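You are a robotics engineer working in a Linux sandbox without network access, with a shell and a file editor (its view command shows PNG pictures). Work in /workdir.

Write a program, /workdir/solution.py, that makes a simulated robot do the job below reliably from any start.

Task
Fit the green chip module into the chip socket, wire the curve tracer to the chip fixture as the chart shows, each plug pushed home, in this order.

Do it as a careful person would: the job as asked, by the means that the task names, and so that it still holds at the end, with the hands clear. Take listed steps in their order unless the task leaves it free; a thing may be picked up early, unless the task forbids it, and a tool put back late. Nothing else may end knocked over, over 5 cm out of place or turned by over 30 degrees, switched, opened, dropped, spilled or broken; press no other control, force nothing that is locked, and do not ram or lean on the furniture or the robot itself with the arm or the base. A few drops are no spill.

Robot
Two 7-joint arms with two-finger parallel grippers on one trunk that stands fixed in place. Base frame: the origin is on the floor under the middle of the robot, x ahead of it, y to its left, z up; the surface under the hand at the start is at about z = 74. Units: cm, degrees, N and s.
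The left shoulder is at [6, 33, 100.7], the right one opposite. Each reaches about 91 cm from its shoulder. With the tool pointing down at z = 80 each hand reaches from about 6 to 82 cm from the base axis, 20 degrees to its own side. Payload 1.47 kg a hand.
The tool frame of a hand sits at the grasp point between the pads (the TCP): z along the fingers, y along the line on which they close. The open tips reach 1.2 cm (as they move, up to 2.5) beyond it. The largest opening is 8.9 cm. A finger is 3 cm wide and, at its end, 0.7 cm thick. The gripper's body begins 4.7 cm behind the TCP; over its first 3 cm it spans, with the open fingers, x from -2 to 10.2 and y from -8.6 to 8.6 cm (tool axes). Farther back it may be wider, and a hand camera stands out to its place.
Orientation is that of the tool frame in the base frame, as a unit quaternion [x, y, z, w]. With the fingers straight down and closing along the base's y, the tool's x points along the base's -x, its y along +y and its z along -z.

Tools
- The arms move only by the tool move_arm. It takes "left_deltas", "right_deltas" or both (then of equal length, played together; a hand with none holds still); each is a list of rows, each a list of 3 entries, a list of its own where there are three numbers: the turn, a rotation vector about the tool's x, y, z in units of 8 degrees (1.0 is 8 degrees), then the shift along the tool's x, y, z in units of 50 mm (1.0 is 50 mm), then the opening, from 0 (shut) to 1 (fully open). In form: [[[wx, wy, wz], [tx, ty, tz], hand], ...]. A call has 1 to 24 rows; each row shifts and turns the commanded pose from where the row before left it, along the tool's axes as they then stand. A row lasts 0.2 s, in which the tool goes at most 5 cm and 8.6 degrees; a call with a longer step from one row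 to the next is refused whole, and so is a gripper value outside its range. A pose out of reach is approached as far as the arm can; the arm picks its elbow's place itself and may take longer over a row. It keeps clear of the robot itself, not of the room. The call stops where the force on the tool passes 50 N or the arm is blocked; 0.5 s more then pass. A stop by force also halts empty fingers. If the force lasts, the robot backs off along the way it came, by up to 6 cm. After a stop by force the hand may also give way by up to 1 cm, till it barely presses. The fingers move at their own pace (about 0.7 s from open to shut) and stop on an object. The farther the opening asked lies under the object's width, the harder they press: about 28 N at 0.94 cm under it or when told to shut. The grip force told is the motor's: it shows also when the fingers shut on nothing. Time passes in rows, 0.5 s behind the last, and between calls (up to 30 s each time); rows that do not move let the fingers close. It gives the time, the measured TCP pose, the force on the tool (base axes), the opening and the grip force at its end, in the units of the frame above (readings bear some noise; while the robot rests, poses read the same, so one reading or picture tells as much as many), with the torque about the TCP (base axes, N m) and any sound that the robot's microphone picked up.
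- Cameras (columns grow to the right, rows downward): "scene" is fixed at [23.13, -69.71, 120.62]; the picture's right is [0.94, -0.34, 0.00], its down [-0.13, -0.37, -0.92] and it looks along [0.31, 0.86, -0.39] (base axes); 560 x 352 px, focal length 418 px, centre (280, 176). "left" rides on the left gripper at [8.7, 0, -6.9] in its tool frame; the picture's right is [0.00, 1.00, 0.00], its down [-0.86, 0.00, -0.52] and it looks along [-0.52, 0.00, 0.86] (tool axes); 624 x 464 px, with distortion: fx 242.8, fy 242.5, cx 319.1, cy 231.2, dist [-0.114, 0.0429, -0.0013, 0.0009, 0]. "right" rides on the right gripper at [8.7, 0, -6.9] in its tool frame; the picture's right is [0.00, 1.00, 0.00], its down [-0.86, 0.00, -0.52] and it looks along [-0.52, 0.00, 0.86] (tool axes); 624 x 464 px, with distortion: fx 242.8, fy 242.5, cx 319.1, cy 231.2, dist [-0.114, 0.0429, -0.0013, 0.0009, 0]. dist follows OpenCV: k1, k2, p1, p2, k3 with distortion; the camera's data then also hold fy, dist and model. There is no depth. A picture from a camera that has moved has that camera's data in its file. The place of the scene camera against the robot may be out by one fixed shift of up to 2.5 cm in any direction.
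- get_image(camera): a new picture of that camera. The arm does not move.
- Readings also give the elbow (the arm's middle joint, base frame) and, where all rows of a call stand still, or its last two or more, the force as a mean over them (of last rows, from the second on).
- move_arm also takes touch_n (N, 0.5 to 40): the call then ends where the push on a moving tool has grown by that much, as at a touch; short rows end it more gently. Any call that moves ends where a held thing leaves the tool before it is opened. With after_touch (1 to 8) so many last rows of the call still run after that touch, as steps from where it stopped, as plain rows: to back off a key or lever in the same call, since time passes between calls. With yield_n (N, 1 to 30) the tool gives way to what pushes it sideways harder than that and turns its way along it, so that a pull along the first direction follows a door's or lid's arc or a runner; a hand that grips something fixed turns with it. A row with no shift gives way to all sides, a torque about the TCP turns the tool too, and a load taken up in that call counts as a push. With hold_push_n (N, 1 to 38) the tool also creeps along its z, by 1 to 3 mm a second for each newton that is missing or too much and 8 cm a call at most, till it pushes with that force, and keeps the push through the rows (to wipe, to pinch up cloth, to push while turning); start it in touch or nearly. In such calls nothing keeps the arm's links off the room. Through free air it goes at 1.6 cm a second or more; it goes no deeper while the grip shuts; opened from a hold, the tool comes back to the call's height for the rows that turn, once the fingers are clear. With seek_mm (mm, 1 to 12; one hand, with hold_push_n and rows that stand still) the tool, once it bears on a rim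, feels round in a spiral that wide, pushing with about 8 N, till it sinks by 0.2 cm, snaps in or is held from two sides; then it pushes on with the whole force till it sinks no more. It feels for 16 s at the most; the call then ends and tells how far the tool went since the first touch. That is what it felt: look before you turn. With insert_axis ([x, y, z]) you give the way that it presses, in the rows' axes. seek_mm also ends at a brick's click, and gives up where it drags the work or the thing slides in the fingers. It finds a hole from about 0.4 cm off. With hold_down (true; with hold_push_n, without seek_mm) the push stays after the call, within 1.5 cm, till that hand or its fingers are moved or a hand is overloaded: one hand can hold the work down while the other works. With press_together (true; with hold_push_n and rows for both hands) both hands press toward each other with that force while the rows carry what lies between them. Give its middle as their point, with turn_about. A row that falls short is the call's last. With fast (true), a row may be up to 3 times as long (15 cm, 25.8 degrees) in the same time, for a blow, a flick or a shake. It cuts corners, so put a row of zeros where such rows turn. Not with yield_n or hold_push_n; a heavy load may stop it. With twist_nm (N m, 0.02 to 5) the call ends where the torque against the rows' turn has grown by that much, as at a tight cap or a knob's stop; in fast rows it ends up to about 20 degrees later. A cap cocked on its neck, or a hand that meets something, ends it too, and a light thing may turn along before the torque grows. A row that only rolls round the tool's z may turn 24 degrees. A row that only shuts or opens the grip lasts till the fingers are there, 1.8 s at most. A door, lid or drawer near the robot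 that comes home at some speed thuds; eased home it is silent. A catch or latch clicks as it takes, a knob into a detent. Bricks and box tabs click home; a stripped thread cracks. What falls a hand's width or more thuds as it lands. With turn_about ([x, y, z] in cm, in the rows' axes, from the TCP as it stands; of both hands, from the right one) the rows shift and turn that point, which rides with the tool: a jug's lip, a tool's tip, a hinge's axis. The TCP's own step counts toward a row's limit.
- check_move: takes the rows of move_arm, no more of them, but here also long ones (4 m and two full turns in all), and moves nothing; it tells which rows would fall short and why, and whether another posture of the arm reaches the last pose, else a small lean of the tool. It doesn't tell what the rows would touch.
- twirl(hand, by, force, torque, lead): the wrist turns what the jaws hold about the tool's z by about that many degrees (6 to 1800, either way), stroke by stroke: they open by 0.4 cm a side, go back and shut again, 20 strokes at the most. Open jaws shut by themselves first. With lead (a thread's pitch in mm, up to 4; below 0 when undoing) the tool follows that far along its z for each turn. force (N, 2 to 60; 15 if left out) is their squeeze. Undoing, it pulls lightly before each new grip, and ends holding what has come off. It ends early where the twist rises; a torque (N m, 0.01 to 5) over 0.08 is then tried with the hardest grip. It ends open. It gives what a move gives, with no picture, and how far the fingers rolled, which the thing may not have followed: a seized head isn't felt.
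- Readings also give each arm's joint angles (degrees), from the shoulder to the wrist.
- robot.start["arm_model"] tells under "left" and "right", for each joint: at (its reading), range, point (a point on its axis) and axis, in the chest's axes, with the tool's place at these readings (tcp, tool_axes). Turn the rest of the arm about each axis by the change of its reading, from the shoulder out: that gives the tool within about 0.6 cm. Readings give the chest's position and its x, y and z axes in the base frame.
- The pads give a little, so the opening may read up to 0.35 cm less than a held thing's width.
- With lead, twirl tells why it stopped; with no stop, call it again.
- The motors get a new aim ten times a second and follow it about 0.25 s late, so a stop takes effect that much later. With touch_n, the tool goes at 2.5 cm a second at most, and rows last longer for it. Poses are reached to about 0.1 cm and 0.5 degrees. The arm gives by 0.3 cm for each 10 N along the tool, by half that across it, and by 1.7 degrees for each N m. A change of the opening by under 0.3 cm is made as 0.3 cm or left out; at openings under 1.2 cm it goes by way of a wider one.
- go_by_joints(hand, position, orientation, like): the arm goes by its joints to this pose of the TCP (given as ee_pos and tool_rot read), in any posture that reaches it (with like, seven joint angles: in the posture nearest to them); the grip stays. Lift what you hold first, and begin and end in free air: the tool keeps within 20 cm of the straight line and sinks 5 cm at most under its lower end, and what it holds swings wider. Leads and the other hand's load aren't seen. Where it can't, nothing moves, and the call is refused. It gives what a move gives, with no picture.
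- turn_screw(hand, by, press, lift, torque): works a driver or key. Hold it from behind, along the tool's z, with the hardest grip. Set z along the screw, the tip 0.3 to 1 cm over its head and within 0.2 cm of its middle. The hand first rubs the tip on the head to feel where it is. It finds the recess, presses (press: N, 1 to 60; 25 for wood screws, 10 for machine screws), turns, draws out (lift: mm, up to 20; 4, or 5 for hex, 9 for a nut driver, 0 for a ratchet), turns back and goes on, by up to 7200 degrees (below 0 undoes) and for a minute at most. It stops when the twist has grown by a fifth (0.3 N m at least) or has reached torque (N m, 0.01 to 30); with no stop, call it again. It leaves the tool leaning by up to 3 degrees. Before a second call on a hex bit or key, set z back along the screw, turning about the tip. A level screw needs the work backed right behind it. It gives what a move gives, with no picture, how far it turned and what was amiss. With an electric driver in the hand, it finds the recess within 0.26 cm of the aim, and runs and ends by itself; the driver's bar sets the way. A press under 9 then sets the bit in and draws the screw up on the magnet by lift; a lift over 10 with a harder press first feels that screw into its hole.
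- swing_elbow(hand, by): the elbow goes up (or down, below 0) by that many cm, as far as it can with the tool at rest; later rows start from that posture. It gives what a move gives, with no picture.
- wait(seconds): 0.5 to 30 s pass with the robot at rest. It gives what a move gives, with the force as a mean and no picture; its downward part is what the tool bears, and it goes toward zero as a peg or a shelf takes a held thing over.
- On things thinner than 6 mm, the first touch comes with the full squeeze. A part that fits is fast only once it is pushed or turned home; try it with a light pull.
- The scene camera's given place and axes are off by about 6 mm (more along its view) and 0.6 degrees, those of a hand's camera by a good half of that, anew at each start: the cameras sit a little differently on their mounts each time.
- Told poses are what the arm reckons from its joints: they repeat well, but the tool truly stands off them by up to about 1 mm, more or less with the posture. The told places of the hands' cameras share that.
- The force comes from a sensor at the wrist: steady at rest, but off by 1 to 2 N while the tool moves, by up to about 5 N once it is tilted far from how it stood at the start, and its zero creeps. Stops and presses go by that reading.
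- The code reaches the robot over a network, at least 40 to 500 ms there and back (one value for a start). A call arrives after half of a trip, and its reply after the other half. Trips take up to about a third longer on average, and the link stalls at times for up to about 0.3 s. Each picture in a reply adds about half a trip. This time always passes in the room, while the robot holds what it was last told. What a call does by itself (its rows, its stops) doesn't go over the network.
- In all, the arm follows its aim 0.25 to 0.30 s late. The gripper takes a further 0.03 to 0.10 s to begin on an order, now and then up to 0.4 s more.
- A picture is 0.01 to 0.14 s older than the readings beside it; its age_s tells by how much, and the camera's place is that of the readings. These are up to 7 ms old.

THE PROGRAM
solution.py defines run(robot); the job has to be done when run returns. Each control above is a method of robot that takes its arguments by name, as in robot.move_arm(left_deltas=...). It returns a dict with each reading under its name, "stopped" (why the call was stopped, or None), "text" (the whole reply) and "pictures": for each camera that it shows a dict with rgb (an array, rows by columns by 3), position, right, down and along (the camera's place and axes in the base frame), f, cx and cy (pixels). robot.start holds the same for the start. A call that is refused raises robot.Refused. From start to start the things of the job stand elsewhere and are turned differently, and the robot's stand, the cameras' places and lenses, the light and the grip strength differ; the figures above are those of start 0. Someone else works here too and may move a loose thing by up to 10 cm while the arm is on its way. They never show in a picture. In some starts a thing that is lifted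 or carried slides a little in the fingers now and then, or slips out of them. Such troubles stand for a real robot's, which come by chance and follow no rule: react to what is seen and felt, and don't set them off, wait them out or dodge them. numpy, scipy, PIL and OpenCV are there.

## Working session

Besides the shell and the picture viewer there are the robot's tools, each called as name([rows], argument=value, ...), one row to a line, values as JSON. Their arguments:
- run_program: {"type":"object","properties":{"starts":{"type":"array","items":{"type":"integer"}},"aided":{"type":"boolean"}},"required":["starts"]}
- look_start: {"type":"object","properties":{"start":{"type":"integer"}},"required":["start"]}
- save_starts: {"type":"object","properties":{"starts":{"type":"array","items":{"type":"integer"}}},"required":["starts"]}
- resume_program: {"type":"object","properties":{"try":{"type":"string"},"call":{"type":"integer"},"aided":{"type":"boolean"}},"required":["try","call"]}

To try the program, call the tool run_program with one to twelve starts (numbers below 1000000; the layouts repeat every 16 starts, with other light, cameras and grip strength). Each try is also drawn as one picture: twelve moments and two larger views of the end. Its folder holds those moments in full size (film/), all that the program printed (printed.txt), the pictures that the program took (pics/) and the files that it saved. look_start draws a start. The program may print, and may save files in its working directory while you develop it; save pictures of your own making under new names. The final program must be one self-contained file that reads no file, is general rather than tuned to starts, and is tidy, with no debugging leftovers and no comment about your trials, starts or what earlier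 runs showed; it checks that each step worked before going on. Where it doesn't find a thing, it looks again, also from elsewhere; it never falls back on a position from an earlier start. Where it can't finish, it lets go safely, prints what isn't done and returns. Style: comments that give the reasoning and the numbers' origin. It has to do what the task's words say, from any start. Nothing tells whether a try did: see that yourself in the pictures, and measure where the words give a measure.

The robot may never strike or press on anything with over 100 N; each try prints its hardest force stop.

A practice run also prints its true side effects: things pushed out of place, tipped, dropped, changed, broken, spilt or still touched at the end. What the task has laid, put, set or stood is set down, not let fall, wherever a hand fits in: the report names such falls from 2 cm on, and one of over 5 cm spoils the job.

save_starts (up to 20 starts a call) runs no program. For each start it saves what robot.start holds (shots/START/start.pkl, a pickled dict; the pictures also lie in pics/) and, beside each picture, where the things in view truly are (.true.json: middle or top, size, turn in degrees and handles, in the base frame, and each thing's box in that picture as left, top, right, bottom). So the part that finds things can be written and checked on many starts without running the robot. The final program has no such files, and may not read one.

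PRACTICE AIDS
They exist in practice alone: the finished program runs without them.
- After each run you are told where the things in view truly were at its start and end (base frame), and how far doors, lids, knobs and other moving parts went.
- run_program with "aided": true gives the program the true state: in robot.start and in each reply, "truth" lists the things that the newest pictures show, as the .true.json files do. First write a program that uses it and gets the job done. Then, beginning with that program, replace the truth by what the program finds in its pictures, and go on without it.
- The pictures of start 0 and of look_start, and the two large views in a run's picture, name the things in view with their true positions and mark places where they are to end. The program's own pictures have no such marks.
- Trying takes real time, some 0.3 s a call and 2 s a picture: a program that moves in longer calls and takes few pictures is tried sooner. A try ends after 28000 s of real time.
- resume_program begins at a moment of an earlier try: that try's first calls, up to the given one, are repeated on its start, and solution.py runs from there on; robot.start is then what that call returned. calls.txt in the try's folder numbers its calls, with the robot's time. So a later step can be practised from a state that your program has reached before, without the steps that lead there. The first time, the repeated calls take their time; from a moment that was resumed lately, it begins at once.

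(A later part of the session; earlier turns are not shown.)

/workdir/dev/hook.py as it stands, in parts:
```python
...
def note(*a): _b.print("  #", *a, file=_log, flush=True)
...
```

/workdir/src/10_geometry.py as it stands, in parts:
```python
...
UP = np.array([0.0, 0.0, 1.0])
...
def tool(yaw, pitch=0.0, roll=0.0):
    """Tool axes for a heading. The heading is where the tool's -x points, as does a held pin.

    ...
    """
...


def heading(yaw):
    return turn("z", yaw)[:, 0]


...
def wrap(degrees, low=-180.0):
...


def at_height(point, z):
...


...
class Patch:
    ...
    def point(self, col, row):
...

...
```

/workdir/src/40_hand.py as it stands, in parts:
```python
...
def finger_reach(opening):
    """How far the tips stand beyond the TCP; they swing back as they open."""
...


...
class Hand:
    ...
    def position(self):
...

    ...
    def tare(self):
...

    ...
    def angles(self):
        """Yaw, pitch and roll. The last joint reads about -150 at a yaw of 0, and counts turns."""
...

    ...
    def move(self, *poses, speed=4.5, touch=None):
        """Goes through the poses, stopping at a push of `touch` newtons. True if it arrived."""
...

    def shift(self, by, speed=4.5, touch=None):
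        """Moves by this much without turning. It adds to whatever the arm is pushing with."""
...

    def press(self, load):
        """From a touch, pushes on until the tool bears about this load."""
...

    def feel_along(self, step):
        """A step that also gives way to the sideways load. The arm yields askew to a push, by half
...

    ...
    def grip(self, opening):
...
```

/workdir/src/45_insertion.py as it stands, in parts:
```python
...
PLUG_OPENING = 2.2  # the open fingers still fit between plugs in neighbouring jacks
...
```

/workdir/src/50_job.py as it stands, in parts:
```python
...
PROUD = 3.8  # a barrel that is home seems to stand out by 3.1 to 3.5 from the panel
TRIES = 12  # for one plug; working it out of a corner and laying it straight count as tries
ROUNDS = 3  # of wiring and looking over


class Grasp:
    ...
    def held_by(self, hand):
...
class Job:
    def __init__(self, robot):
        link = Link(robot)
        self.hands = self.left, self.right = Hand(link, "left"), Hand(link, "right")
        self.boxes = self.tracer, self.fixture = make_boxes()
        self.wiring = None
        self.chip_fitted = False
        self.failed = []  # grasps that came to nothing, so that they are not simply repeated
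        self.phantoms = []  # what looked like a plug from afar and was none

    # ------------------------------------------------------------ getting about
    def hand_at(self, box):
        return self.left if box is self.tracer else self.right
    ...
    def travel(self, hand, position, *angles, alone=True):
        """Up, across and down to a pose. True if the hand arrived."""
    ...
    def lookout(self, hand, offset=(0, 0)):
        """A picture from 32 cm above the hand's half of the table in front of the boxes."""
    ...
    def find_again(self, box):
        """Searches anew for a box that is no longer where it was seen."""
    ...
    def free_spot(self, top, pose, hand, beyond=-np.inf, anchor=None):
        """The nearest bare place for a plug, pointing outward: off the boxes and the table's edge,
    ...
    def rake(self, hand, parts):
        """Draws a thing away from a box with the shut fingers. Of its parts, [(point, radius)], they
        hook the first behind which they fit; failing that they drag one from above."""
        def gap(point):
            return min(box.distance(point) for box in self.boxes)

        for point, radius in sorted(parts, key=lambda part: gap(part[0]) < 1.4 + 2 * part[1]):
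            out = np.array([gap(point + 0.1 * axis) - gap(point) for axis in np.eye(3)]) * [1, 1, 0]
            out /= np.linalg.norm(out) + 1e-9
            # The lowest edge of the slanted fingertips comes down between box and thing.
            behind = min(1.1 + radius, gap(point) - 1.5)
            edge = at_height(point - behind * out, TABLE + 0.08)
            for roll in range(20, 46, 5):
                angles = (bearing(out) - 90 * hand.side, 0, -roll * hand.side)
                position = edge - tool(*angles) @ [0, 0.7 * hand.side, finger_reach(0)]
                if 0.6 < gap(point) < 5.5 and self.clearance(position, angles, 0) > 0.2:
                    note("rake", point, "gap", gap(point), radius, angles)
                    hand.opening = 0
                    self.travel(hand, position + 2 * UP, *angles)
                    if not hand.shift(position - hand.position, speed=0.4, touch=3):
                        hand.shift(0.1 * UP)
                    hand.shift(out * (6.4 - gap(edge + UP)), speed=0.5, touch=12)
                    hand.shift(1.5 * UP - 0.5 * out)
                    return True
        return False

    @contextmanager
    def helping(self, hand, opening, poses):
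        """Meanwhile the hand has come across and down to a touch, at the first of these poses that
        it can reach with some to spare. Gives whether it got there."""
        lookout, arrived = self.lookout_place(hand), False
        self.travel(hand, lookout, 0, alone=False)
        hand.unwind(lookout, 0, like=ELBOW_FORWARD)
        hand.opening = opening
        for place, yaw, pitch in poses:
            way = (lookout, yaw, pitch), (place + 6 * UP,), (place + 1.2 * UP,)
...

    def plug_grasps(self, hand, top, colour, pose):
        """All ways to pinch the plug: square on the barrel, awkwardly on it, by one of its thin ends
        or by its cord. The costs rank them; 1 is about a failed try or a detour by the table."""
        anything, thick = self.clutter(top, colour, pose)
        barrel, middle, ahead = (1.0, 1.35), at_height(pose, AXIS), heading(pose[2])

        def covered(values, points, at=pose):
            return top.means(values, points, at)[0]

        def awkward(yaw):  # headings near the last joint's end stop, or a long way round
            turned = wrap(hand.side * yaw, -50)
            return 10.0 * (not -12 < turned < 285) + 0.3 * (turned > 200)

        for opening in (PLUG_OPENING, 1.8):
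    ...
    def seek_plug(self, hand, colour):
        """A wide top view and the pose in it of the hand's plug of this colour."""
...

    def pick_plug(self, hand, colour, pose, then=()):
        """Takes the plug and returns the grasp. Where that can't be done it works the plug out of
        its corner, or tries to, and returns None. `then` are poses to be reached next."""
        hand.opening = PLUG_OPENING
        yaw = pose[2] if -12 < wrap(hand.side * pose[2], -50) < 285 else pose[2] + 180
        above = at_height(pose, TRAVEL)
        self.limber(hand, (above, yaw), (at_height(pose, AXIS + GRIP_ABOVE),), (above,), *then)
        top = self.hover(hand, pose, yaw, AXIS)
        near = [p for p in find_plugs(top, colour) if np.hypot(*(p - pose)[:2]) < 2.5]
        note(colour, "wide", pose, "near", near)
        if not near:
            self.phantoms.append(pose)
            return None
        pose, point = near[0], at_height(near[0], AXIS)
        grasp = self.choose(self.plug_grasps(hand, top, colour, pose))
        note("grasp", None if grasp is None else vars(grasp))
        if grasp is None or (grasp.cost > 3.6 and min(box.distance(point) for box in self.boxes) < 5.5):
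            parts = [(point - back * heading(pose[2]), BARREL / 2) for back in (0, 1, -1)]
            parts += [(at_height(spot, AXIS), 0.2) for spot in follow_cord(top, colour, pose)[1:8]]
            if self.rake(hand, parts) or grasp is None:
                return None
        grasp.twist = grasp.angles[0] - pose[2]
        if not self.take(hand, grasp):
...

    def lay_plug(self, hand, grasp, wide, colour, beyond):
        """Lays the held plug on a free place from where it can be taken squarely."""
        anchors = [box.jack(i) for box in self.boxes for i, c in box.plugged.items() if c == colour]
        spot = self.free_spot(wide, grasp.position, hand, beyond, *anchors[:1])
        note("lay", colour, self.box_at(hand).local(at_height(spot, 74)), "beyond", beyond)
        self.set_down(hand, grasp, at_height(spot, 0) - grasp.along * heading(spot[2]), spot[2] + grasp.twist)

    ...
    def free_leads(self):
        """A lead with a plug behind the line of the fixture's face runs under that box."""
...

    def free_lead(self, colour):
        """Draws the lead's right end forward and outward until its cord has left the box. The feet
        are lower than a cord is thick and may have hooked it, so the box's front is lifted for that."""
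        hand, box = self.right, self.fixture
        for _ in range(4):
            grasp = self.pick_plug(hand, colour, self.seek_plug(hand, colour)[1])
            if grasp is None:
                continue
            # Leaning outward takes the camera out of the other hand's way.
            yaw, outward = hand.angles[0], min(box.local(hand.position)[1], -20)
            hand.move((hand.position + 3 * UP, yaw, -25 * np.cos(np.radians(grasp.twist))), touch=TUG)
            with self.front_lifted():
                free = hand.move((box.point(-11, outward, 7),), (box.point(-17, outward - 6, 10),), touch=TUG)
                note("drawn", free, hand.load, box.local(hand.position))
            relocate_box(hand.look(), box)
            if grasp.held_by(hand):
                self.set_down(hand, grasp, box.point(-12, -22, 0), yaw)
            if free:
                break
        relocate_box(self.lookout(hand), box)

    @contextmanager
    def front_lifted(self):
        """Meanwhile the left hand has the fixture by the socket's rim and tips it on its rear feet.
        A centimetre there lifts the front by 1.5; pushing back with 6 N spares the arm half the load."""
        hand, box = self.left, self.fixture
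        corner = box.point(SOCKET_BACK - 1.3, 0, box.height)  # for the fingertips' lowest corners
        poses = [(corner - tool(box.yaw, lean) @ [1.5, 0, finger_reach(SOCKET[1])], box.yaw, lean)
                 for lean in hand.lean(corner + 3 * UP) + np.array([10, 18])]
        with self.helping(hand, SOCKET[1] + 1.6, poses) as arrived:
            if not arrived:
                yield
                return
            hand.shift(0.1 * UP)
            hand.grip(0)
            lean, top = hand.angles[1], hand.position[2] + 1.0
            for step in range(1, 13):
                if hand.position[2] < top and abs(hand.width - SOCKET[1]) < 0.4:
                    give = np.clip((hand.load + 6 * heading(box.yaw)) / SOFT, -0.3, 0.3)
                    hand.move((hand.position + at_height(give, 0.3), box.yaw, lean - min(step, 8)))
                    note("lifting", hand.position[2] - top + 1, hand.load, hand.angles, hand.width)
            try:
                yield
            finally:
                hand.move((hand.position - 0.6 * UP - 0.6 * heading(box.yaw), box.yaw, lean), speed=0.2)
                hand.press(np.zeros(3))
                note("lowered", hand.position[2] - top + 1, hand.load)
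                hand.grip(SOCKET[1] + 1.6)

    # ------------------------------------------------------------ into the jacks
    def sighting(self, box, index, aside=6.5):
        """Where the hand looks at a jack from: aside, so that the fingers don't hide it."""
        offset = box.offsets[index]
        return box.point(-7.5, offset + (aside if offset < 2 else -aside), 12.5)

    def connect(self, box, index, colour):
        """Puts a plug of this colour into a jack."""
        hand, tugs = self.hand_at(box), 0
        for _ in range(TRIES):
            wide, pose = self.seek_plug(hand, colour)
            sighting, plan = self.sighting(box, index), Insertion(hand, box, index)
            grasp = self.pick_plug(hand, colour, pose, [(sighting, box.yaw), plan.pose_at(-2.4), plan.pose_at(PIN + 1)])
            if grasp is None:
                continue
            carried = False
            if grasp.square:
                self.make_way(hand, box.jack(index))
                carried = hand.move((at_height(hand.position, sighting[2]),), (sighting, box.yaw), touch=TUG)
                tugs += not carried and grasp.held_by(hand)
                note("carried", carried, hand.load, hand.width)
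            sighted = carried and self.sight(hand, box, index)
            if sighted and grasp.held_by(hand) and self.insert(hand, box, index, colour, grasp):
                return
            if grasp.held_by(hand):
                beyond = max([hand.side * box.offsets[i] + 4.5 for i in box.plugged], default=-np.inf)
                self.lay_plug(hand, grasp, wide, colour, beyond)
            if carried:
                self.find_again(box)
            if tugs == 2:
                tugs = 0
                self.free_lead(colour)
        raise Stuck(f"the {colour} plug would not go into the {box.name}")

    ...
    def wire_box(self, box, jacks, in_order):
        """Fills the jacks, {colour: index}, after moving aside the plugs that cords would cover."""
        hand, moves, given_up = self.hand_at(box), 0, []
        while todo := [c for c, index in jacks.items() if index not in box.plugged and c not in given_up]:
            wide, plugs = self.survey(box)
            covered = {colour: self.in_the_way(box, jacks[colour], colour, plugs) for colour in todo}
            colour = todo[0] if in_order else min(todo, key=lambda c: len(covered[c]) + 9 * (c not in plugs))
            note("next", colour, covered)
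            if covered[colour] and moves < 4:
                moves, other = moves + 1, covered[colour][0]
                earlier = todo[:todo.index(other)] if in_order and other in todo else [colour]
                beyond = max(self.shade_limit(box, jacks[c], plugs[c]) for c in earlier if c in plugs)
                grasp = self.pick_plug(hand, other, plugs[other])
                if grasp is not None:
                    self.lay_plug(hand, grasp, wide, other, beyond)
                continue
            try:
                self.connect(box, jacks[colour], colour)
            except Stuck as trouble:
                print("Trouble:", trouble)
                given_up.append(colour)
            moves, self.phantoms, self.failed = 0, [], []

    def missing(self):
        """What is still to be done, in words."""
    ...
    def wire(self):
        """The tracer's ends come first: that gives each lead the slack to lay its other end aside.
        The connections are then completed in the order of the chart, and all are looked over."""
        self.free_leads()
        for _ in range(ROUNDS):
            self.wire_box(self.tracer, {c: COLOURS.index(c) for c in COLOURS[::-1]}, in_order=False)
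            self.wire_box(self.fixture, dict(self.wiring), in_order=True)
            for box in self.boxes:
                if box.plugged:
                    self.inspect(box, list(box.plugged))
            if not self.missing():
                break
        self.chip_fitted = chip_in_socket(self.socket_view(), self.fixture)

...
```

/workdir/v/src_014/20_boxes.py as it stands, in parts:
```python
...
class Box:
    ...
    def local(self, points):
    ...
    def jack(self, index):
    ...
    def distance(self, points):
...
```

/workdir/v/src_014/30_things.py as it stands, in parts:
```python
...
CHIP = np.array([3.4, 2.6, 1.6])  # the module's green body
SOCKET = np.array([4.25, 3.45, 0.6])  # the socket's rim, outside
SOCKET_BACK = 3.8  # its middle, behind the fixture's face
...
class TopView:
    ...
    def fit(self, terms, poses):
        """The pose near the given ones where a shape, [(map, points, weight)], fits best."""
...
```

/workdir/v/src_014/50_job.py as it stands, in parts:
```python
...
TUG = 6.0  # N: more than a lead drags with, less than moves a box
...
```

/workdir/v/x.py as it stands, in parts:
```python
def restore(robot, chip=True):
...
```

```bash
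cd /workdir; W=200 ./lg 022 78 62 125
```

```text
53 [98/123] R travel/lookout/free_leads 7  [50.81, -21.03, 99.48] F [0.7, -0.1, 0.0] w 0.0 j [4, -2, 10, -166]  
54 PIC 14 right lookout/free_leads
55 [101/126] R travel/lookout/search 4  [47.6, -4.17, 99.45] F [-0.1, -0.3, 0.0] w 0.0 j [15, 6, 21, -143]  
56 PIC 15 right lookout/search/seek_plug/free_lead/free_leads
57 check every row is in reach
58 [106/131] R travel/hover/pick_plug 12  [65.83, -15.13, 87.0] F [0.3, -0.2, -0.1] w 2.2 j [15, 35, 2, -85]  
59 PIC 16 right hover/pick_plug/free_lead/free_leads
  # yellow wide [ 65.94 -15.24 282.5 ] near [([ 65.88, -15.19, 279.5 ])]
  # grasp {'cost': (0.0), 'position': ([ 65.79, -14.6 ,  76.65]), 'angles': ((279.5), 0, 0), 'opening': 2.2, 'widths': (1.0, 1.35), 'square': True, 'along': 0.6, 'twist': 0.0}
60 [108/133] R travel/take/pick_plug 1  [65.8, -14.63, 87.01] F [0.2, 0.2, -0.1] w 2.2 j [15, 35, 2, -82]  
61 [112/136] R take/pick_plug 2 {'touch_n': 6.0} [65.77, -14.63, 78.99] F [-0.1, -0.1, -0.4] w 2.2 j [15, 42, 2, -81]  
62 [113/137] R take/pick_plug 1  [65.84, -14.61, 78.3] F [0.0, 0.2, -0.2] w 2.2 j [15, 42, 2, -81]  
63 [115/139] R take/pick_plug 5 {'touch_n': 4} [65.77, -14.61, 76.64] F [0.4, -0.1, -0.1] w 2.2 j [15, 44, 2, -81]  
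  # take [ 65.79 -14.6   76.65] ((279.5), 0, 0) short 0.02
64 [116/140] R grip/take/pick_plug 1  [65.78, -14.61, 76.67] F [0.3, -0.1, -0.1] w 1.25 j [15, 44, 2, -81]  
65 [118/147] R free_lead/free_leads 4 {'touch_n': 6.0} [65.49, -14.31, 77.92] F [0.7, 0.1, -2.3] w 1.25 j [4, 43, 12, -93] STOP 
66 [119/150] L travel/helping 1  [49.24, 41.61, 99.48] F [0.0, -0.1, 0.0] w 0.0 j [82, -44, -72, -158]  
67 [120/152] L unwind/helping/front_lifted 0  [49.33, 41.62, 99.44] F [-0.1, 0.0, 0.0] w 0.0 j [82, -44, -72, -158]  
68 check every row is in reach
69 [124/162] L helping/front_lifted 13  [61.72, 4.08, 86.24] F [0.0, 0.0, -0.2] w 5.05 j [164, -48, -119, -119]  
70 [127/167] L helping 7 {'touch_n': 4} [61.74, 4.34, 84.55] F [-0.1, 0.0, 0.6] w 5.05 j [164, -50, -120, -118] STOP 
71 [128/168] L front_lifted 1  [61.74, 4.34, 84.62] F [0.0, -0.1, -0.3] w 5.05 j [164, -50, -120, -119]  
72 [129/171] L grip/front_lifted 1  [61.75, 4.29, 84.7] F [-0.4, -0.7, 2.2] w 3.46 j [164, -50, -120, -118]  
73 [130/173] L front_lifted/free_lead 1  [61.81, 4.3, 84.71] F [-3.5, -1.3, -1.5] w 3.46 j [164, -50, -120, -119]  
  # lifting 0.009999999999990905 [-3.5 -1.3 -1.3] [ 1.36  9.17 -0.22] 3.46
74 [131/175] L front_lifted/free_lead 1  [61.86, 4.28, 84.76] F [-4.2, -0.6, -5.2] w 3.46 j [165, -51, -120, -120]  
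  # lifting 0.060000000000002274 [-4.2 -0.6 -5. ] [1.4  8.04 0.25] 3.46
75 [132/176] L front_lifted/free_lead 1  [61.9, 4.29, 84.79] F [-2.7, -2.2, -9.2] w 3.46 j [165, -51, -120, -121]  
  # lifting 0.09000000000000341 [-2.7 -2.2 -9. ] [1.39 6.77 0.15] 3.46
76 [133/179] L front_lifted/free_lead 1  [62.04, 4.28, 84.85] F [-4.2, -0.5, -11.3] w 3.46 j [166, -52, -120, -122]  
  # lifting 0.14999999999999147 [ -4.2  -0.5 -11.1] [1.38 5.62 0.05] 3.46
77 [134/182] L front_lifted/free_lead 1  [62.11, 4.29, 84.87] F [-3.3, -0.9, -15.0] w 3.46 j [166, -53, -120, -123]  
  # lifting 0.1700000000000017 [ -3.3  -0.9 -14.8] [1.38 5.16 0.05] 3.46
78 [136/184] L front_lifted/free_lead 1  [62.33, 4.31, 85.02] F [-0.9, -2.5, -21.3] w 3.46 j [167, -54, -120, -124]  
  # lifting 0.3199999999999932 [ -0.9  -2.5 -21.1] [ 1.26  3.78 -0.04] 3.46
79 [137/188] L front_lifted/free_lead 1  [62.98, 4.36, 85.87] F [0.4, 2.6, -19.5] w 3.46 j [167, -53, -119, -124]  
  # lifting 1.1700000000000017 [  0.4   2.6 -19.3] [ 1.48  4.24 -0.17] 3.46
80 [138/196] R free_lead/free_leads 8 {'touch_n': 6.0} [64.32, -14.24, 78.07] F [0.9, 1.8, -3.4] w 1.25 j [4, 41, 12, -93] STOP 
  # drawn False [ 1.2  2.1 -2.9] [  5.65 -18.56   4.07]
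81 [140/201] L front_lifted/free_lead 5  [62.43, 3.99, 86.65] F [1.0, 1.9, 5.3] w 2.58 j [164, -49, -119, -119]  
82 [141/202] L press/front_lifted 1  [62.44, 4.02, 86.64] F [0.3, 0.9, 4.0] w 2.58 j [164, -49, -119, -120]  
83 [142/204] L press/front_lifted 1  [62.39, 4.11, 86.59] F [0.7, 0.5, 1.6] w 2.58 j [164, -50, -119, -120]  
  # lowered 1.8900000000000006 [0.7 0.5 1.8]
84 [144/206] L grip/front_lifted 1  [62.32, 4.01, 86.51] F [-0.1, -0.2, -0.3] w 5.09 j [164, -50, -119, -120]  
85 [147/215] L helping/front_lifted 13  [49.17, 41.54, 99.36] F [-0.1, -0.2, -0.3] w 5.09 j [81, -42, -72, -159]  
86 [149/218] L unwind/helping/front_lifted 0  [49.33, 41.51, 99.54] F [-0.3, -0.2, 0.0] w 5.09 j [85, -51, -71, -154]  
87 PIC 17 right free_lead/free_leads
88 [151/224] R set_down/free_lead/free_leads 6 {'touch_n': 6.0} [64.33, -14.25, 78.37] F [0.0, 2.7, -3.8] w 1.25 j [4, 40, 12, -93] STOP 
89 [152/227] R set_down/free_lead 1  [64.41, -14.43, 78.0] F [0.1, -0.4, -1.2] w 1.25 j [4, 41, 12, -93]  
90 [153/232] R set_down/free_lead 4 {'touch_n': 3} [64.36, -14.47, 77.64] F [0.1, -1.2, 0.6] w 1.25 j [3, 41, 12, -93] STOP 
91 [154/235] R grip/set_down/free_lead 1  [64.39, -14.38, 77.68] F [0.2, 0.4, -0.1] w 2.2 j [4, 41, 12, -93]  
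92 [158/240] R travel/lookout/search 15  [47.33, -4.2, 99.38] F [0.5, -0.4, -0.4] w 2.2 j [8, 6, 28, -143]  
93 PIC 18 right lookout/search/seek_plug/free_lead/free_leads
94 check every row is in reach
95 [164/245] R travel/hover/pick_plug 16  [65.27, -14.93, 87.11] F [0.6, 0.2, -0.3] w 2.2 j [11, 34, 8, -53]  
96 PIC 19 right hover/pick_plug/free_lead/free_leads
  # yellow wide [ 65.19 -14.98 253.  ] near [([ 64.85, -14.93, 271.  ])]
  # grasp {'cost': (0.0), 'position': ([ 64.84, -14.33,  76.65]), 'angles': ((271.0), 0, 0), 'opening': 2.2, 'widths': (1.0, 1.35), 'square': True, 'along': 0.6, 'twist': 0.0}
97 [166/247] R travel/take/pick_plug 3  [64.84, -14.28, 87.03] F [0.4, 0.3, -0.1] w 2.2 j [9, 34, 11, -69]  
98 [170/250] R take/pick_plug 2 {'touch_n': 6.0} [64.82, -14.33, 79.06] F [0.4, -0.1, 0.0] w 2.2 j [9, 40, 10, -68]  
99 [171/251] R take/pick_plug 1  [64.83, -14.3, 78.14] F [0.3, 0.2, 0.0] w 2.2 j [9, 41, 10, -68]  
100 [172/253] R take/pick_plug 4 {'touch_n': 4} [64.8, -14.42, 76.71] F [0.0, 0.2, -0.3] w 2.2 j [9, 43, 10, -68]  
  # take [ 64.84 -14.33  76.65] ((271.0), 0, 0) short 0.11
101 [174/254] R grip/take/pick_plug 1  [64.82, -14.41, 76.75] F [0.4, 0.1, -0.2] w 1.25 j [9, 43, 10, -68]  
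```

```bash
cd /workdir; ./pv 22 78 14 15 16 17
```

```text
(no output)
```

View /workdir/v/p.png

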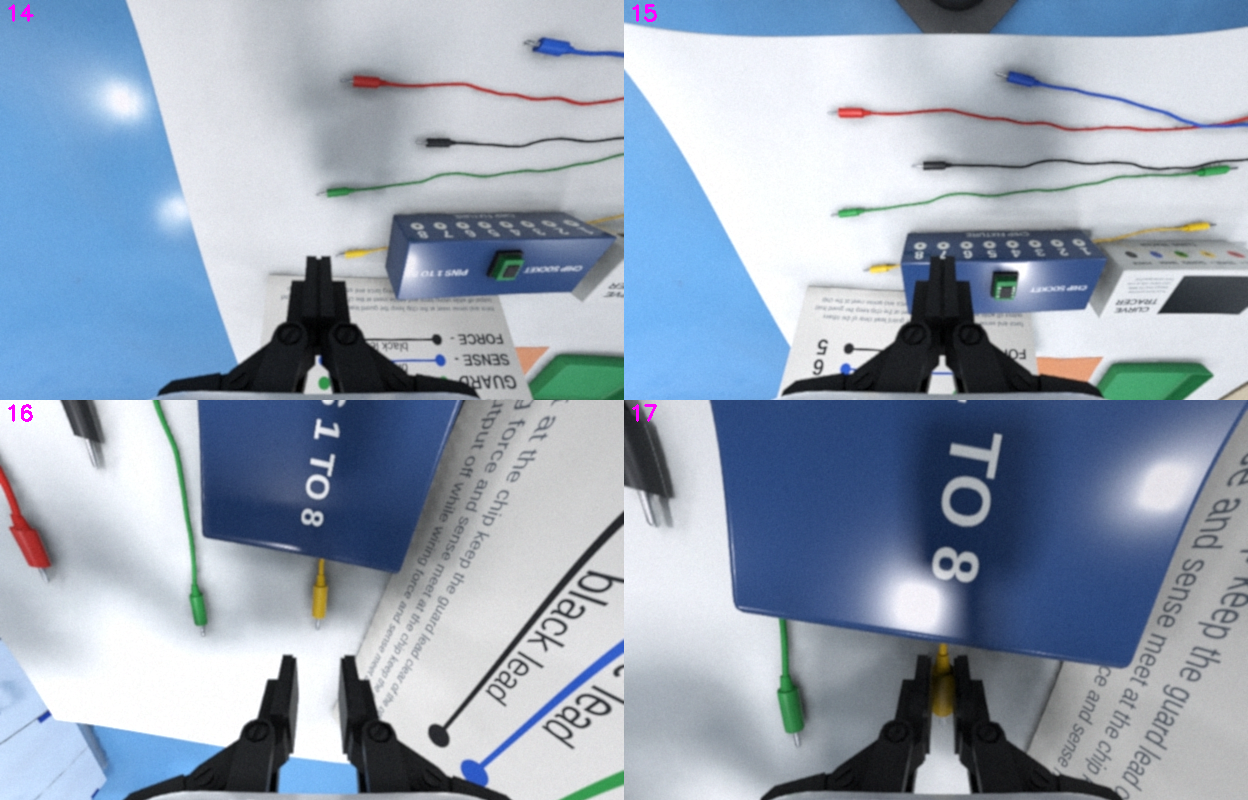

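```bash
cd /workdir; ls runs | grep -E "start(14|30|62|78)$"; ls shots | tr '\n' ' '; for r in $(ls runs | grep -E "start(14|30|62)$"); do echo $r; grep -h "PRINT" runs/$r/log.txt | cut -c1-150; done
```

```text
007_start14
008_start14
010_start30
012_start14
013_start62
014_start78
015_start78
022_start78
0 1 10 11 12 13 14 15 2 3 4 5 6 7 8 9 007_start14
008_start14
010_start30
012_start14
PRINT Chart: red to jack 2, yellow to jack 3, green to jack 8, blue to jack 6, black to jack 5
013_start62
PRINT Chart: red to jack 2, yellow to jack 3, green to jack 8, blue to jack 6, black to jack 5
PRINT Trouble: the yellow plug would not go into the curve tracer
PRINT Trouble: the yellow plug would not go into the chip fixture
PRINT Done. {2: 'green', 4: 'black', 3: 'blue', 0: 'red'} {1: 'red', 7: 'green', 5: 'blue', 4: 'black'}
```

```bash
cd /workdir; cp -r src v/src_022; grep -h "lift \|gripped\|# lean\|down" runs/015_start78/log.txt | cut -c1-160; grep -h "lifting\|drawn\|lowered" runs/022_start6[67]/log.txt | cut -c1-120; grep -c "" runs/022_start*/log.txt; for s in 66 67 69 73 74 79; do echo $s picks $(grep -c "wide \[" runs/022_start$s/log.txt) $(grep -c "# rake" runs/022_start$s/log.txt) $(grep -c "held down" runs/022_start$s/log.txt) $(grep -c "push again" runs/022_start$s/log.txt); done
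```

```text
23 [36/36] L travel/held_down 1  [49.31, 41.62, 99.48] F [0.2, 0.1, -0.2] w 0.0 j [82, -44, -73, -158]  
24 [37/37] L unwind/held_down/experiment 0  [49.36, 41.53, 99.48] F [-0.1, 0.1, -0.1] w 0.0 j [82, -44, -72, -158]  
26 [44/42] L held_down/experiment 24  [64.78, 19.62, 92.03] F [-0.7, 1.3, 1.1] w 0.0 j [124, -47, -112, -87]  
27 [46/43] L held_down/experiment 3  [67.03, 16.42, 86.12] F [-1.2, 1.4, 1.3] w 0.0 j [134, -54, -119, -88]  
28 [48/45] L held_down 6 {'touch_n': 4} [66.96, 16.38, 84.66] F [-1.2, 2.3, 4.5] w 0.0 j [135, -56, -120, -89]  
29 [49/46] L press/held_down 3  [66.98, 16.38, 84.66] F [-4.3, 3.2, 14.3] w 0.0 j [135, -56, -120, -89]  
30 [50/48] L press/held_down 2  [66.97, 16.39, 84.66] F [-4.4, 3.4, 18.2] w 0.0 j [134, -56, -120, -89]  
31 [52/49] L press/held_down 1  [66.95, 16.39, 84.66] F [-3.5, 3.2, 20.8] w 0.0 j [134, -56, -120, -89]  
32 [53/50] L press/held_down 1  [66.95, 16.4, 84.66] F [-4.2, 2.8, 23.9] w 0.0 j [134, -56, -119, -89]  
33 [54/51] L press/held_down 1  [66.93, 16.41, 84.65] F [-2.8, 2.6, 24.9] w 0.0 j [134, -56, -119, -90]  
  # held down [ 9.23 11.05  7.92] [101.42 -50.84  -0.78] [-1.6  1.2 23.6]
43 [71/80] L held_down/experiment 24  [49.25, 41.18, 99.13] F [-0.2, -0.1, 0.0] w 0.0 j [90, -38, -83, -146]  
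44 [72/81] L held_down/experiment 3  [49.15, 41.18, 99.18] F [-0.4, 0.0, 0.0] w 0.0 j [82, -43, -73, -159]  
45 [74/83] L unwind/held_down/experiment 0  [49.34, 41.49, 99.47] F [-0.2, 0.0, -0.2] w 0.0 j [85, -51, -71, -154]  
  # lean 0
  # gripped 3.46 [-0.  -2.2  0.6]
  # lift [ 0.01 -0.05  0.01] [-5.  -1.5 -2.2] 3.46
  # WATCH lift 0 [(0, np.float64(0.56), np.float64(-0.06)), (1, np.float64(0.42), np.float64(-0.06)), (2, np.float64(0.3), np.float64(-0.02)), (3, np.float64(0.
  # lift [ 0.09 -0.03  0.04] [-10.2   0.4  -4.2] 3.46
  # WATCH lift 1 [(0, np.float64(0.52), np.float64(0.02)), (1, np.float64(0.38), np.float64(0.02)), (2, np.float64(0.24), np.float64(0.06)), (3, np.float64(0.12
  # lift [0.31 0.05 0.08] [-10.5  -1.1  -7.4] 3.46
  # WATCH lift 2 [(0, np.float64(0.04), np.float64(0.16)), (1, np.float64(0.0), np.float64(0.16)), (2, np.float64(-0.02), np.float64(0.18)), (3, np.float64(-0.0
  # lift [0.65 0.12 0.21] [-10.2  -0.7  -9.7] 3.46
  # WATCH lift 3 [(0, np.float64(-0.46), np.float64(0.4)), (1, np.float64(-0.4), np.float64(0.4)), (2, np.float64(-0.34), np.float64(0.4)), (3, np.float64(-0.32
  # lift [1.   0.16 0.35] [ -8.6  -1.  -12.2] 3.46
  # WATCH lift 4 [(0, np.float64(-0.94), np.float64(0.66)), (1, np.float64(-0.84), np.float64(0.66)), (2, np.float64(-0.74), np.float64(0.66)), (3, np.float64(-
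  # down [0.37 0.11 0.09] [ 6.2 -1.1 -4. ]
  # lifting 0.010000000000005116 [-4.2  0.8 -0.8] [0.15 9.18 0.45] 3.46
  # lifting 0.01999999999999602 [-4.5 -1.4 -3.8] [0.13 8.14 0.22] 3.46
  # lifting 0.04999999999999716 [-5.1 -0.3 -7.8] [ 0.11  7.11 -0.01] 3.46
  # lifting 0.0799999999999983 [ -3.5  -1.7 -11.2] [0.01 6.19 0.23] 3.46
  # lifting 0.18999999999999773 [ -2.7  -2.5 -14.5] [-0.1   5.04  0.23] 3.46
  # lifting 0.3499999999999943 [ -3.4   1.  -17.5] [-0.47  3.9  -0.21] 3.46
  # lifting 0.37000000000000455 [ -2.1   1.5 -20.1] [-0.35  3.78 -0.22] 3.46
  # lifting 0.8199999999999932 [  0.8   0.2 -18.9] [-0.37  4.36 -0.79] 3.46
  # lifting 0.8400000000000034 [  0.8   2.6 -19.2] [-0.37  4.59 -0.67] 3.46
  # lifting 0.8400000000000034 [  0.7   2.6 -19.4] [-0.37  4.59 -0.67] 3.46
  # lifting 0.8400000000000034 [  0.8   2.5 -19.2] [-0.37  4.59 -0.67] 3.46
  # lifting 0.8400000000000034 [  0.7   2.6 -19.1] [-0.37  4.59 -0.67] 3.46
  # drawn True [0.3 0.1 0.2] [-16.98 -26.9   10.03]
  # lowered 0.5300000000000011 [ 2.4 -1.5  0.9]
  # lifting 0.030000000000001137 [-2.2  0.4 -1. ] [-1.87 20.51 -0.01] 3.44
  # lifting 0.020000000000010232 [-4.4 -0.2 -4.5] [-1.73 18.53  0.05] 3.44
  # lifting 0.030000000000001137 [-3.1 -1.3 -8. ] [-1.73 18.42  0.05] 3.44
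  # lifting 0.060000000000002274 [ -3.5  -1.4 -10.2] [-1.81 17.02  0.27] 3.44
  # lifting 0.0799999999999983 [ -4.2  -0.2 -12.4] [-1.83 16.1   0.14] 3.44
  # lifting 0.1600000000000108 [ -3.5  -0.8 -14. ] [-1.83 15.06  0.13] 3.44
  # lifting 0.2600000000000051 [ -1.9  -2.1 -16.2] [-1.95 14.02  0.12] 3.44
  # lifting 0.38000000000000966 [ -4.2   1.3 -14.6] [-1.85 12.98 -0.02] 3.44
  # lifting 0.39000000000000057 [ -2.9  -1.2 -16.3] [-1.85 12.86 -0.02] 3.44
  # lifting 0.4300000000000068 [ -4.    0.  -16.1] [-1.85 12.86 -0.02] 3.44
  # lifting 0.6099999999999994 [ -3.7  -0.2 -14.8] [-1.68 13.43  0.43] 3.44
  # lifting 0.6400000000000006 [ -2.9  -0.8 -14.9] [-1.69 13.21  0.31] 3.44
  # drawn True [0.5 0.9 0.2] [-17.02 -31.4   10.  ]
  # lowered 0.4000000000000057 [-4.2  0.3  0.1]
runs/022_start65/log.txt:979
runs/022_start66/log.txt:777
runs/022_start67/log.txt:754
runs/022_start69/log.txt:606
runs/022_start73/log.txt:629
runs/022_start74/log.txt:750
runs/022_start78/log.txt:3691
runs/022_start79/log.txt:660
66 picks 18 0 1 0
67 picks 16 1 2 1
69 picks 13 1 0 0
73 picks 14 2 0 0
74 picks 14 0 2 0
79 picks 14 0 0 0
```

```bash
cd /workdir; for f in runs/01[2-4]_start*/log.txt runs/022_start{67,69,73}/log.txt; do grep -h -E "# rake|wide \[|# chip \[" $f | sed 's/np.float64//g; s/array//g' | awk -v f=$(dirname $f | cut -d/ -f2) '/# rake/{r=$0; getline; print f, substr(r,1,75), "=>", substr($0,1,90); }' | head -4; done | sed -E 's/([0-9]\.[0-9][0-9])[0-9]+/\1/g; s/  +/ /g' | cut -c1-170
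```

```text
013_start49 # rake [ 51.65 -13.22 74.6 ] gap 1.67 (268.26, => # yellow wide [ 51.65 -13.08 265. ] near [([ 51.61, -13.31, 262.5 ])]
013_start49 # rake [ 51.61 -13.31 74.6 ] gap 1.71 (268.26, => # yellow wide [ 51.62 -13.26 265. ] near [([ 51.59, -13.43, 262.5 ])]
013_start49 # rake [ 51.59 -13.43 74.6 ] gap 1.73 (268.26, 0 => # yellow wide [ 51.2 -13.55 264.5 ] near [([ 51.21, -13.79, 262.5 ])]
013_start49 # rake [ 51.21 -13.79 74.6 ] gap 2.10 (268.26, 0 => # yellow wide [ 50.89 -13.75 263.5 ] near [([ 50.88, -14. , 262. ])]
013_start50 # rake [56.83 27.74 74.6 ] gap 3.54 (-269.86, 0, => # yellow wide [ 52.38 27.19 108.5 ] near [([ 52.04, 27.23, 109. ])]
013_start51 # rake [57.64 5.37 74.6 ] gap 2.66 (-269.96, 0, - => # yellow wide [ 57.14 4.74 107. ] near [([ 56.78, 5. , 108.5 ])]
013_start51 # rake [56.78 5. 74.6 ] gap 3.52 (-269.96, 0, -3 => # yellow wide [ 55.48 4.24 117. ] near [([ 55.07, 4.33, 118. ])]
013_start53 # rake [48.83 0.29 74.6 ] gap 3.65 (268.43, 0, 3 => # yellow wide [ 45.72 0.29 238. ] near [([ 45.65, 0.16, 238. ])]
013_start55 # rake [56.65 31.53 74.6 ] gap 3.55 (-269.91, 0, - => # yellow wide [ 52.12 31.13 103.5 ] near [([ 52.01, 31.3 , 103.5 ])]
013_start56 # rake [ 58.9 -17.94 74.6 ] gap 3.99 (267.34, 0 => # yellow wide [ 55.11 -18.93 277.5 ] near [([ 55.09, -19. , 276. ])]
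013_start57 # rake [ 50.27 -19.03 74.6 ] gap 3.20 (-87.37, => # yellow wide [ 45.64 -19.08 249. ] near [([ 45.5 , -19.28, 248.5 ])]
013_start58 # rake [61.7 28.93 74.6 ] gap 3.75 (88.44, 0, => # green wide [61.62 27.75 -1.5 ] near [([ 61.74, 28.99, 354.5 ])]
013_start58 # rake [61.74 28.99 74.6 ] gap 3.71 (88.44, 0, - => # green wide [61.62 27.78 -2. ] near [([ 61.73, 28.95, 354.5 ])]
013_start58 # rake [61.73 28.95 74.6 ] gap 3.72 (88.44, 0, => # green wide [61.65 27.74 -2. ] near [([ 61.75, 29.01, 354. ])]
013_start58 # rake [61.75 29.01 74.6 ] gap 3.70 (88.44, 0, - => # green wide [61.66 27.78 -2. ] near [([ 61.7 , 29.01, 354.5 ])]
013_start62 # rake [57.12 37.52 74.6 ] gap 3.27 (-269.81, 0, => # yellow wide [ 52.96 35.74 126. ] near [([ 52.66, 35.68, 126.5 ])]
013_start62 # rake [52.77 -7.3 74.6 ] gap 2.58 (258.81, 0, => # green wide [ 49.41 -5.98 301.5 ] near [([ 49.4 , -6.03, 301. ])]
014_start65 # rake [ 50.86 -10.29 74.6 ] gap 2.81 0.6 (268.09 => # yellow wide [ 50.17 -10.87 274.5 ] near [([ 50.04, -11.09, 274. ])]
014_start65 # rake [ 50.04 -11.09 74.6 ] gap 3.61 0.6 (268.09 => # yellow wide [ 45.75 -10.61 256.5 ] near [([ 45.58, -10.84, 256.5 ])]
014_start66 # rake [56.61 23.61 74.6 ] gap 3.51 0.6 (-269.97, => # yellow wide [ 51.81 23.68 108. ] near [([ 51.8 , 24.09, 108.5 ])]
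014_start67 # rake [57.15 -1.28 74.6 ] gap 1.48 0.6 (88.08, => # yellow wide [57.38 -1.42 95.5 ] near [([57.24, -1.29, 98.5 ])]
014_start67 # rake [57.24 -1.29 74.6 ] gap 1.39 0.6 (88.08, => # yellow wide [57.4 -1.46 95. ] near [([57.18, -1.28, 98.5 ])]
014_start67 # rake [57.18 -1.28 74.6 ] gap 1.46 0.6 (88.08, => # yellow wide [57.4 -1.51 96. ] near [([57.19, -1.28, 98.5 ])]
014_start67 # rake [57.19 -1.28 74.6 ] gap 1.45 0.6 (88.08, => # green wide [45.4 15.61 85.5 ] near [([45.21, 15.66, 85.5 ])]
014_start69 # rake [48.85 -0.21 74.6 ] gap 4.00 0.6 (266.98, => # yellow wide [ 47.53 -0.24 255.5 ] near [([ 47.39, -0.54, 255. ])]
014_start73 # rake [ 50.3 -17.8 74.6] gap 3.91 0.6 (268.84 => # yellow wide [ 47.6 -18.14 251.5 ] near [([ 47.4 , -18.19, 250.5 ])]
014_start78 # rake [57.28 37.56 74.6 ] gap 3.05 0.6 (-269.87, => # yellow wide [ 53.38 36.11 118.5 ] near [([ 53.21, 36.12, 119. ])]
022_start67 # rake [56.71 6.01 74.6 ] gap 3.52 0.6 (89.96, => # yellow wide [ 55.32 6.84 103. ] near [([ 54.96, 6.92, 103.5 ])]
022_start69 # rake [49.3 -2.04 74.6 ] gap 3.24 0.6 (268.30 => # yellow wide [ 47.74 -2.5 249. ] near [([ 47.56, -2.69, 248.5 ])]
022_start73 # rake [ 50.17 -18.95 74.6 ] gap 3.27 0.6 (-87.99 => # yellow wide [ 49.35 -19.49 266.5 ] near [([ 49.21, -19.56, 264.5 ])]
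022_start73 # rake [ 49.21 -19.56 74.6 ] gap 4.25 0.6 (-87.99 => # yellow wide [ 45.47 -19.42 251. ] near [([ 45.36, -19.49, 250.5 ])]
```

```bash
cd /workdir; python3 - <<'EOF'
p='src/50_job.py'; s=open(p).read()
def rep(a,b,n=1):
    global s
    assert s.count(a)==n,(a,s.count(a)); s=s.replace(a,b)
rep('''TRIES = 12  # for one plug; working it out of a corner and laying it straight count as tries
ROUNDS = 3  # of wiring and looking over
''','''TRIES = 10  # for one plug; working it out of a corner and laying it straight count as tries
PICKS = 50  # in all: ten plugs, each with room for four setbacks
LIFTS = 4  # of the fixture, since each may shift it by a centimetre
ROUNDS = 3  # of wiring and looking over
''')
rep('''        self.phantoms = []  # what looked like a plug from afar and was none
''','''        self.phantoms = []  # what looked like a plug from afar and was none
        self.shoved = []  # boxes that have been pushed back
        self.picks = self.lifts = 0
''')
rep('''        hook the first behind which they fit; failing that they drag one from above."""''',
'''        hook the first behind which they fit. True if they tried, or made room for it."""''')
rep('''            out = np.array([gap(point + 0.1 * axis)''','''            if gap(point) < 1.4 + 2 * radius and self.shove(point, 2.2 + 2 * radius - gap(point)):
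                return True
            out = np.array([gap(point + 0.1 * axis)''')
rep('''    @contextmanager
    def helping(''','''    def shove(self, point, by):
        """Eases a box back from a point before its face. Dragging a plug from above would not do:
        it rolls out and back again. Once only and by 2.5 cm at most, so the box keeps its place."""
        box = min(self.boxes, key=lambda box: box.distance(point))
        if box in self.shoved or box.local(point)[0] > 0:
            return False
        self.shoved.append(box)
        hand, ahead = self.hand_at(box), heading(box.yaw)
        # A fingertip's corner meets the middle of the face, above the plugs and too low to tip it.
        contact = box.point(0, 0, 6) - tool(box.yaw, 15) @ [-1.5, 0, finger_reach(0)]
        hand.opening = 0
        self.travel(hand, contact - ahead + 3 * UP, box.yaw, 15)
        if hand.shift(contact - ahead - hand.position, touch=TUG):
            hand.tare()
            hand.shift(1.5 * ahead, speed=0.4, touch=3)
            for _ in range(10):
                if (hand.position - contact) @ ahead > min(by, 2.5) or -hand.load @ ahead > 30:
                    break
                hand.feel_along(0.5 * ahead)
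                note("shove", hand.position - contact, hand.load)
            box.pose[:2] += max((hand.position - contact) @ ahead, 0) * ahead[:2]
            hand.shift(-2 * ahead)
        self.find_again(box)
        return True

    @contextmanager
    def helping(''')
rep('''    def plug_grasps(self, hand, top, colour, pose):
        """All ways to pinch the plug: square on the barrel, awkwardly on it, by one of its thin ends
        or by its cord. The costs rank them; 1 is about a failed try or a detour by the table."""''',
'''    def plug_grasps(self, hand, top, colour, pose, camera_outward=False):
        """All ways to pinch the plug: square on the barrel, awkwardly on it, by one of its thin ends
        or by its cord. The costs rank them; 1 is about a failed try or a detour by the table."""''')
rep('''            return 10.0 * (not -12 < turned < 285) + 0.3 * (turned > 200)
''','''            return (10.0 * (not -12 < turned < 285) + 0.3 * (turned > 200)
                    + 3.0 * (camera_outward and 20 < turned < 160))
''')
rep('''    def pick_plug(self, hand, colour, pose, then=()):
        """Takes the plug and returns the grasp. Where that can't be done it works the plug out of
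        its corner, or tries to, and returns None. `then` are poses to be reached next."""
        hand.opening = PLUG_OPENING
        yaw = pose[2] if -12 < wrap(hand.side * pose[2], -50) < 285 else pose[2] + 180
''','''    def pick_plug(self, hand, colour, pose, then=(), camera_outward=False):
        """Takes the plug and returns the grasp. Where that can't be done it works the plug out of
        its corner, or tries to, and returns None. `then` are poses to be reached next."""
        self.picks += 1
        hand.opening = PLUG_OPENING
        yaw = pose[2] if -12 < wrap(hand.side * pose[2], -50) < 285 else pose[2] + 180
''')
rep("self.plug_grasps(hand, top, colour, pose))","self.plug_grasps(hand, top, colour, pose, camera_outward))")
a=s.index('    def free_lead(self, colour):'); b=s.index('    # ------------------------------------------------------------ into the jacks')
s=s[:a]+'''    def free_lead(self, colour):
        """Draws the lead's right end outward and forward until its cord has left the box. The feet
        are lower than a cord is thick and may have hooked it, so the box's front is lifted for that."""
        hand, box, free = self.right, self.fixture, False
        for _ in range(4):
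            if free or self.lifts == LIFTS:
                return
            wide, pose = self.seek_plug(hand, colour)
            grasp = self.pick_plug(hand, colour, pose, camera_outward=True)  # clear of the other hand
            if grasp is None:
                continue
            # Low at first: pulled up against the box's edge, the cord would jam in the slit.
            x, y, z = box.local(hand.position)
            way = [(x - 1, y - 4, z + 0.5), (min(x - 4, -4), min(y - 6, -22), z + 1.6), (-20, -26, z + 4)]
            hand.shift(0.3 * UP)
            with self.front_lifted():
                free = hand.move(*[(box.point(*point),) for point in way], touch=1.5 * TUG)
                note("drawn", free, hand.load, box.local(hand.position))
            if grasp.held_by(hand):
                self.lay_plug(hand, grasp, wide, colour, box.point(-14, -22, 0))
            self.find_again(box)

    @contextmanager
    def front_lifted(self):
        """Meanwhile the left hand has the fixture by the socket's rim and tips it on its rear feet.
        A centimetre there lifts the front by 1.5. The rim is only 0.6 high, too little to bear the
        20 N of a straight lift; pushing back with 9 N as well halves that."""
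        hand, box, ahead = self.left, self.fixture, heading(self.fixture.yaw)
        corner = box.point(SOCKET_BACK - 1.3, 0, box.height)  # for the fingertips' lowest corners
        poses = [(corner - tool(box.yaw, lean) @ [1.5, 0, finger_reach(SOCKET[1])], box.yaw, lean)
                 for lean in hand.lean(corner + 3 * UP) + np.array([10, 18])]
        self.lifts += 1
        with self.helping(hand, SOCKET[1] + 1.6, poses) as arrived:
            if not arrived:
                yield
                return
            hand.shift(0.05 * UP)
            hand.grip(CHIP[1] + 0.15)  # should they slip, the fingers stop short of the module
            start, lean = hand.position, hand.angles[1]
            for _ in range(12):
                lift, back = (hand.position - start) @ np.c_[UP, ahead]
                if lift > 0.9 or abs(hand.width - SOCKET[1]) > 0.3:
                    break
                # Tipping takes the rim back by 1.5 for each centimetre up; the rest is sliding.
                push = 9.0 if back - 1.5 * lift < 1.0 else 3.0
                give = np.clip((hand.load + push * ahead) / 15, -0.4, 0.4)
                hand.move((hand.position + at_height(give, 0.25), box.yaw, lean - 10 * lift))
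                note("lifting", hand.position - start, hand.load, hand.angles, hand.width)
            try:
                yield
            finally:
                lift = max(hand.position[2] - start[2], 0)
                hand.move((hand.position - lift * (UP + ahead), box.yaw, lean), speed=0.2)
                hand.press(np.zeros(3))
                note("lowered", hand.position - start, hand.load, hand.width)
                hand.grip(SOCKET[1] + 1.6)

'''+s[b:]
# lay_plug with optional wish
rep('''    def lay_plug(self, hand, grasp, wide, colour, beyond):
        """Lays the held plug on a free place from where it can be taken squarely."""
        anchors = [box.jack(i) for box in self.boxes for i, c in box.plugged.items() if c == colour]
        spot = self.free_spot(wide, grasp.position, hand, beyond, *anchors[:1])
''','''    def lay_plug(self, hand, grasp, wide, colour, near, beyond=-np.inf):
        """Lays the held plug on a free place from where it can be taken squarely."""
        anchors = [box.jack(i) for box in self.boxes for i, c in box.plugged.items() if c == colour]
        spot = self.free_spot(wide, near, hand, beyond, *anchors[:1])
''')
rep("self.lay_plug(hand, grasp, wide, colour, beyond)","self.lay_plug(hand, grasp, wide, colour, grasp.position, beyond)")
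rep("self.lay_plug(hand, grasp, wide, other, beyond)","self.lay_plug(hand, grasp, wide, other, grasp.position, beyond)")
rep('''        for _ in range(TRIES):
            wide, pose''','''        for _ in range(min(TRIES, PICKS - self.picks)):
            wide, pose''')
rep("            if covered[colour] and moves < 4:","            if covered[colour] and moves < 4 and self.picks < PICKS:")
rep('''            if not self.missing():
                break''','''            if not self.missing() or self.picks >= PICKS:
                break''')
open(p,'w').write(s)
EOF
cat > dev/x_free.py <<'EOF'

def experiment(robot):
    job = restore(robot)
    job.free_leads()
    job.lookout(job.right); job.lookout(job.left)
EOF
./mkres 22 78 14 dev/x_free.py
```

```text
1770 solution.py
```

resume_program(try="022_start78", call=53)

```text
start 78: the program ran to its end; ended at 260 s after 86 calls; force stops 0; side effects: none; picture: runs/027_start78/film.png
truly, at the start (base frame, cm): green chip module middle [36.3, -11.9, 74.9], turned -76.0 degrees; chip socket top [61.9, 4.3, 82.3], turned -89.0 degrees; blue test lead middle [42.0, 31.1, 74.3]; blue test plug middle [46.8, 57.6, 74.6], turned -9.0 degrees; blue test plug middle [37.4, 4.5, 74.6], turned 169.0 degrees; red test lead middle [42.0, 11.1, 74.2]; red test plug middle [40.6, 38.0, 74.6], turned 12.0 degrees; red test plug middle [41.1, -15.9, 74.6], turned 178.0 degrees; green test lead middle [51.5, 8.1, 74.2]; green test plug middle [47.9, 34.9, 74.6], turned -174.0 degrees; green test plug middle [55.1, -18.7, 74.6], turned 10.0 degrees; black test lead middle [47.4, 21.3, 74.2]; black test plug middle [46.8, 48.4, 74.6], turned 171.0 degrees; black test plug middle [47.9, -5.7, 74.6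], turned 55.0 degrees; yellow test lead middle [61.6, 11.2, 74.2]; yellow test plug middle [57.1, 37.9, 74.6], turned 10.0 degrees
truly, at the end (base frame, cm): green chip module middle [62.0, 4.2, 83.1], turned 92.0 degrees; chip socket top [62.0, 4.2, 82.2], turned -89.0 degrees; blue test lead middle [42.0, 31.1, 74.3]; blue test plug middle [46.8, 57.6, 74.6], turned -9.0 degrees; blue test plug middle [37.4, 4.5, 74.6], turned 169.0 degrees; red test lead middle [42.0, 11.1, 74.2]; red test plug middle [40.7, 38.0, 74.6], turned -171.0 degrees; red test plug middle [41.2, -15.9, 74.6], turned 22.0 degrees; green test lead middle [51.4, 8.1, 74.2]; green test plug middle [47.9, 34.9, 74.6], turned -176.0 degrees; green test plug middle [55.0, -18.7, 74.6], turned 12.0 degrees; black test lead middle [47.4, 21.3, 74.2]; black test plug middle [46.8, 48.4, 74.6], turned 168.0 degrees; black test plug middle [47.9, -5.7, 74.6], turned 39.0 degrees; yellow test lead middle [47.6, 4.8, 74.5]; yellow test plug middle [58.2, 27.2, 74.6], turned -2.0 degrees
```

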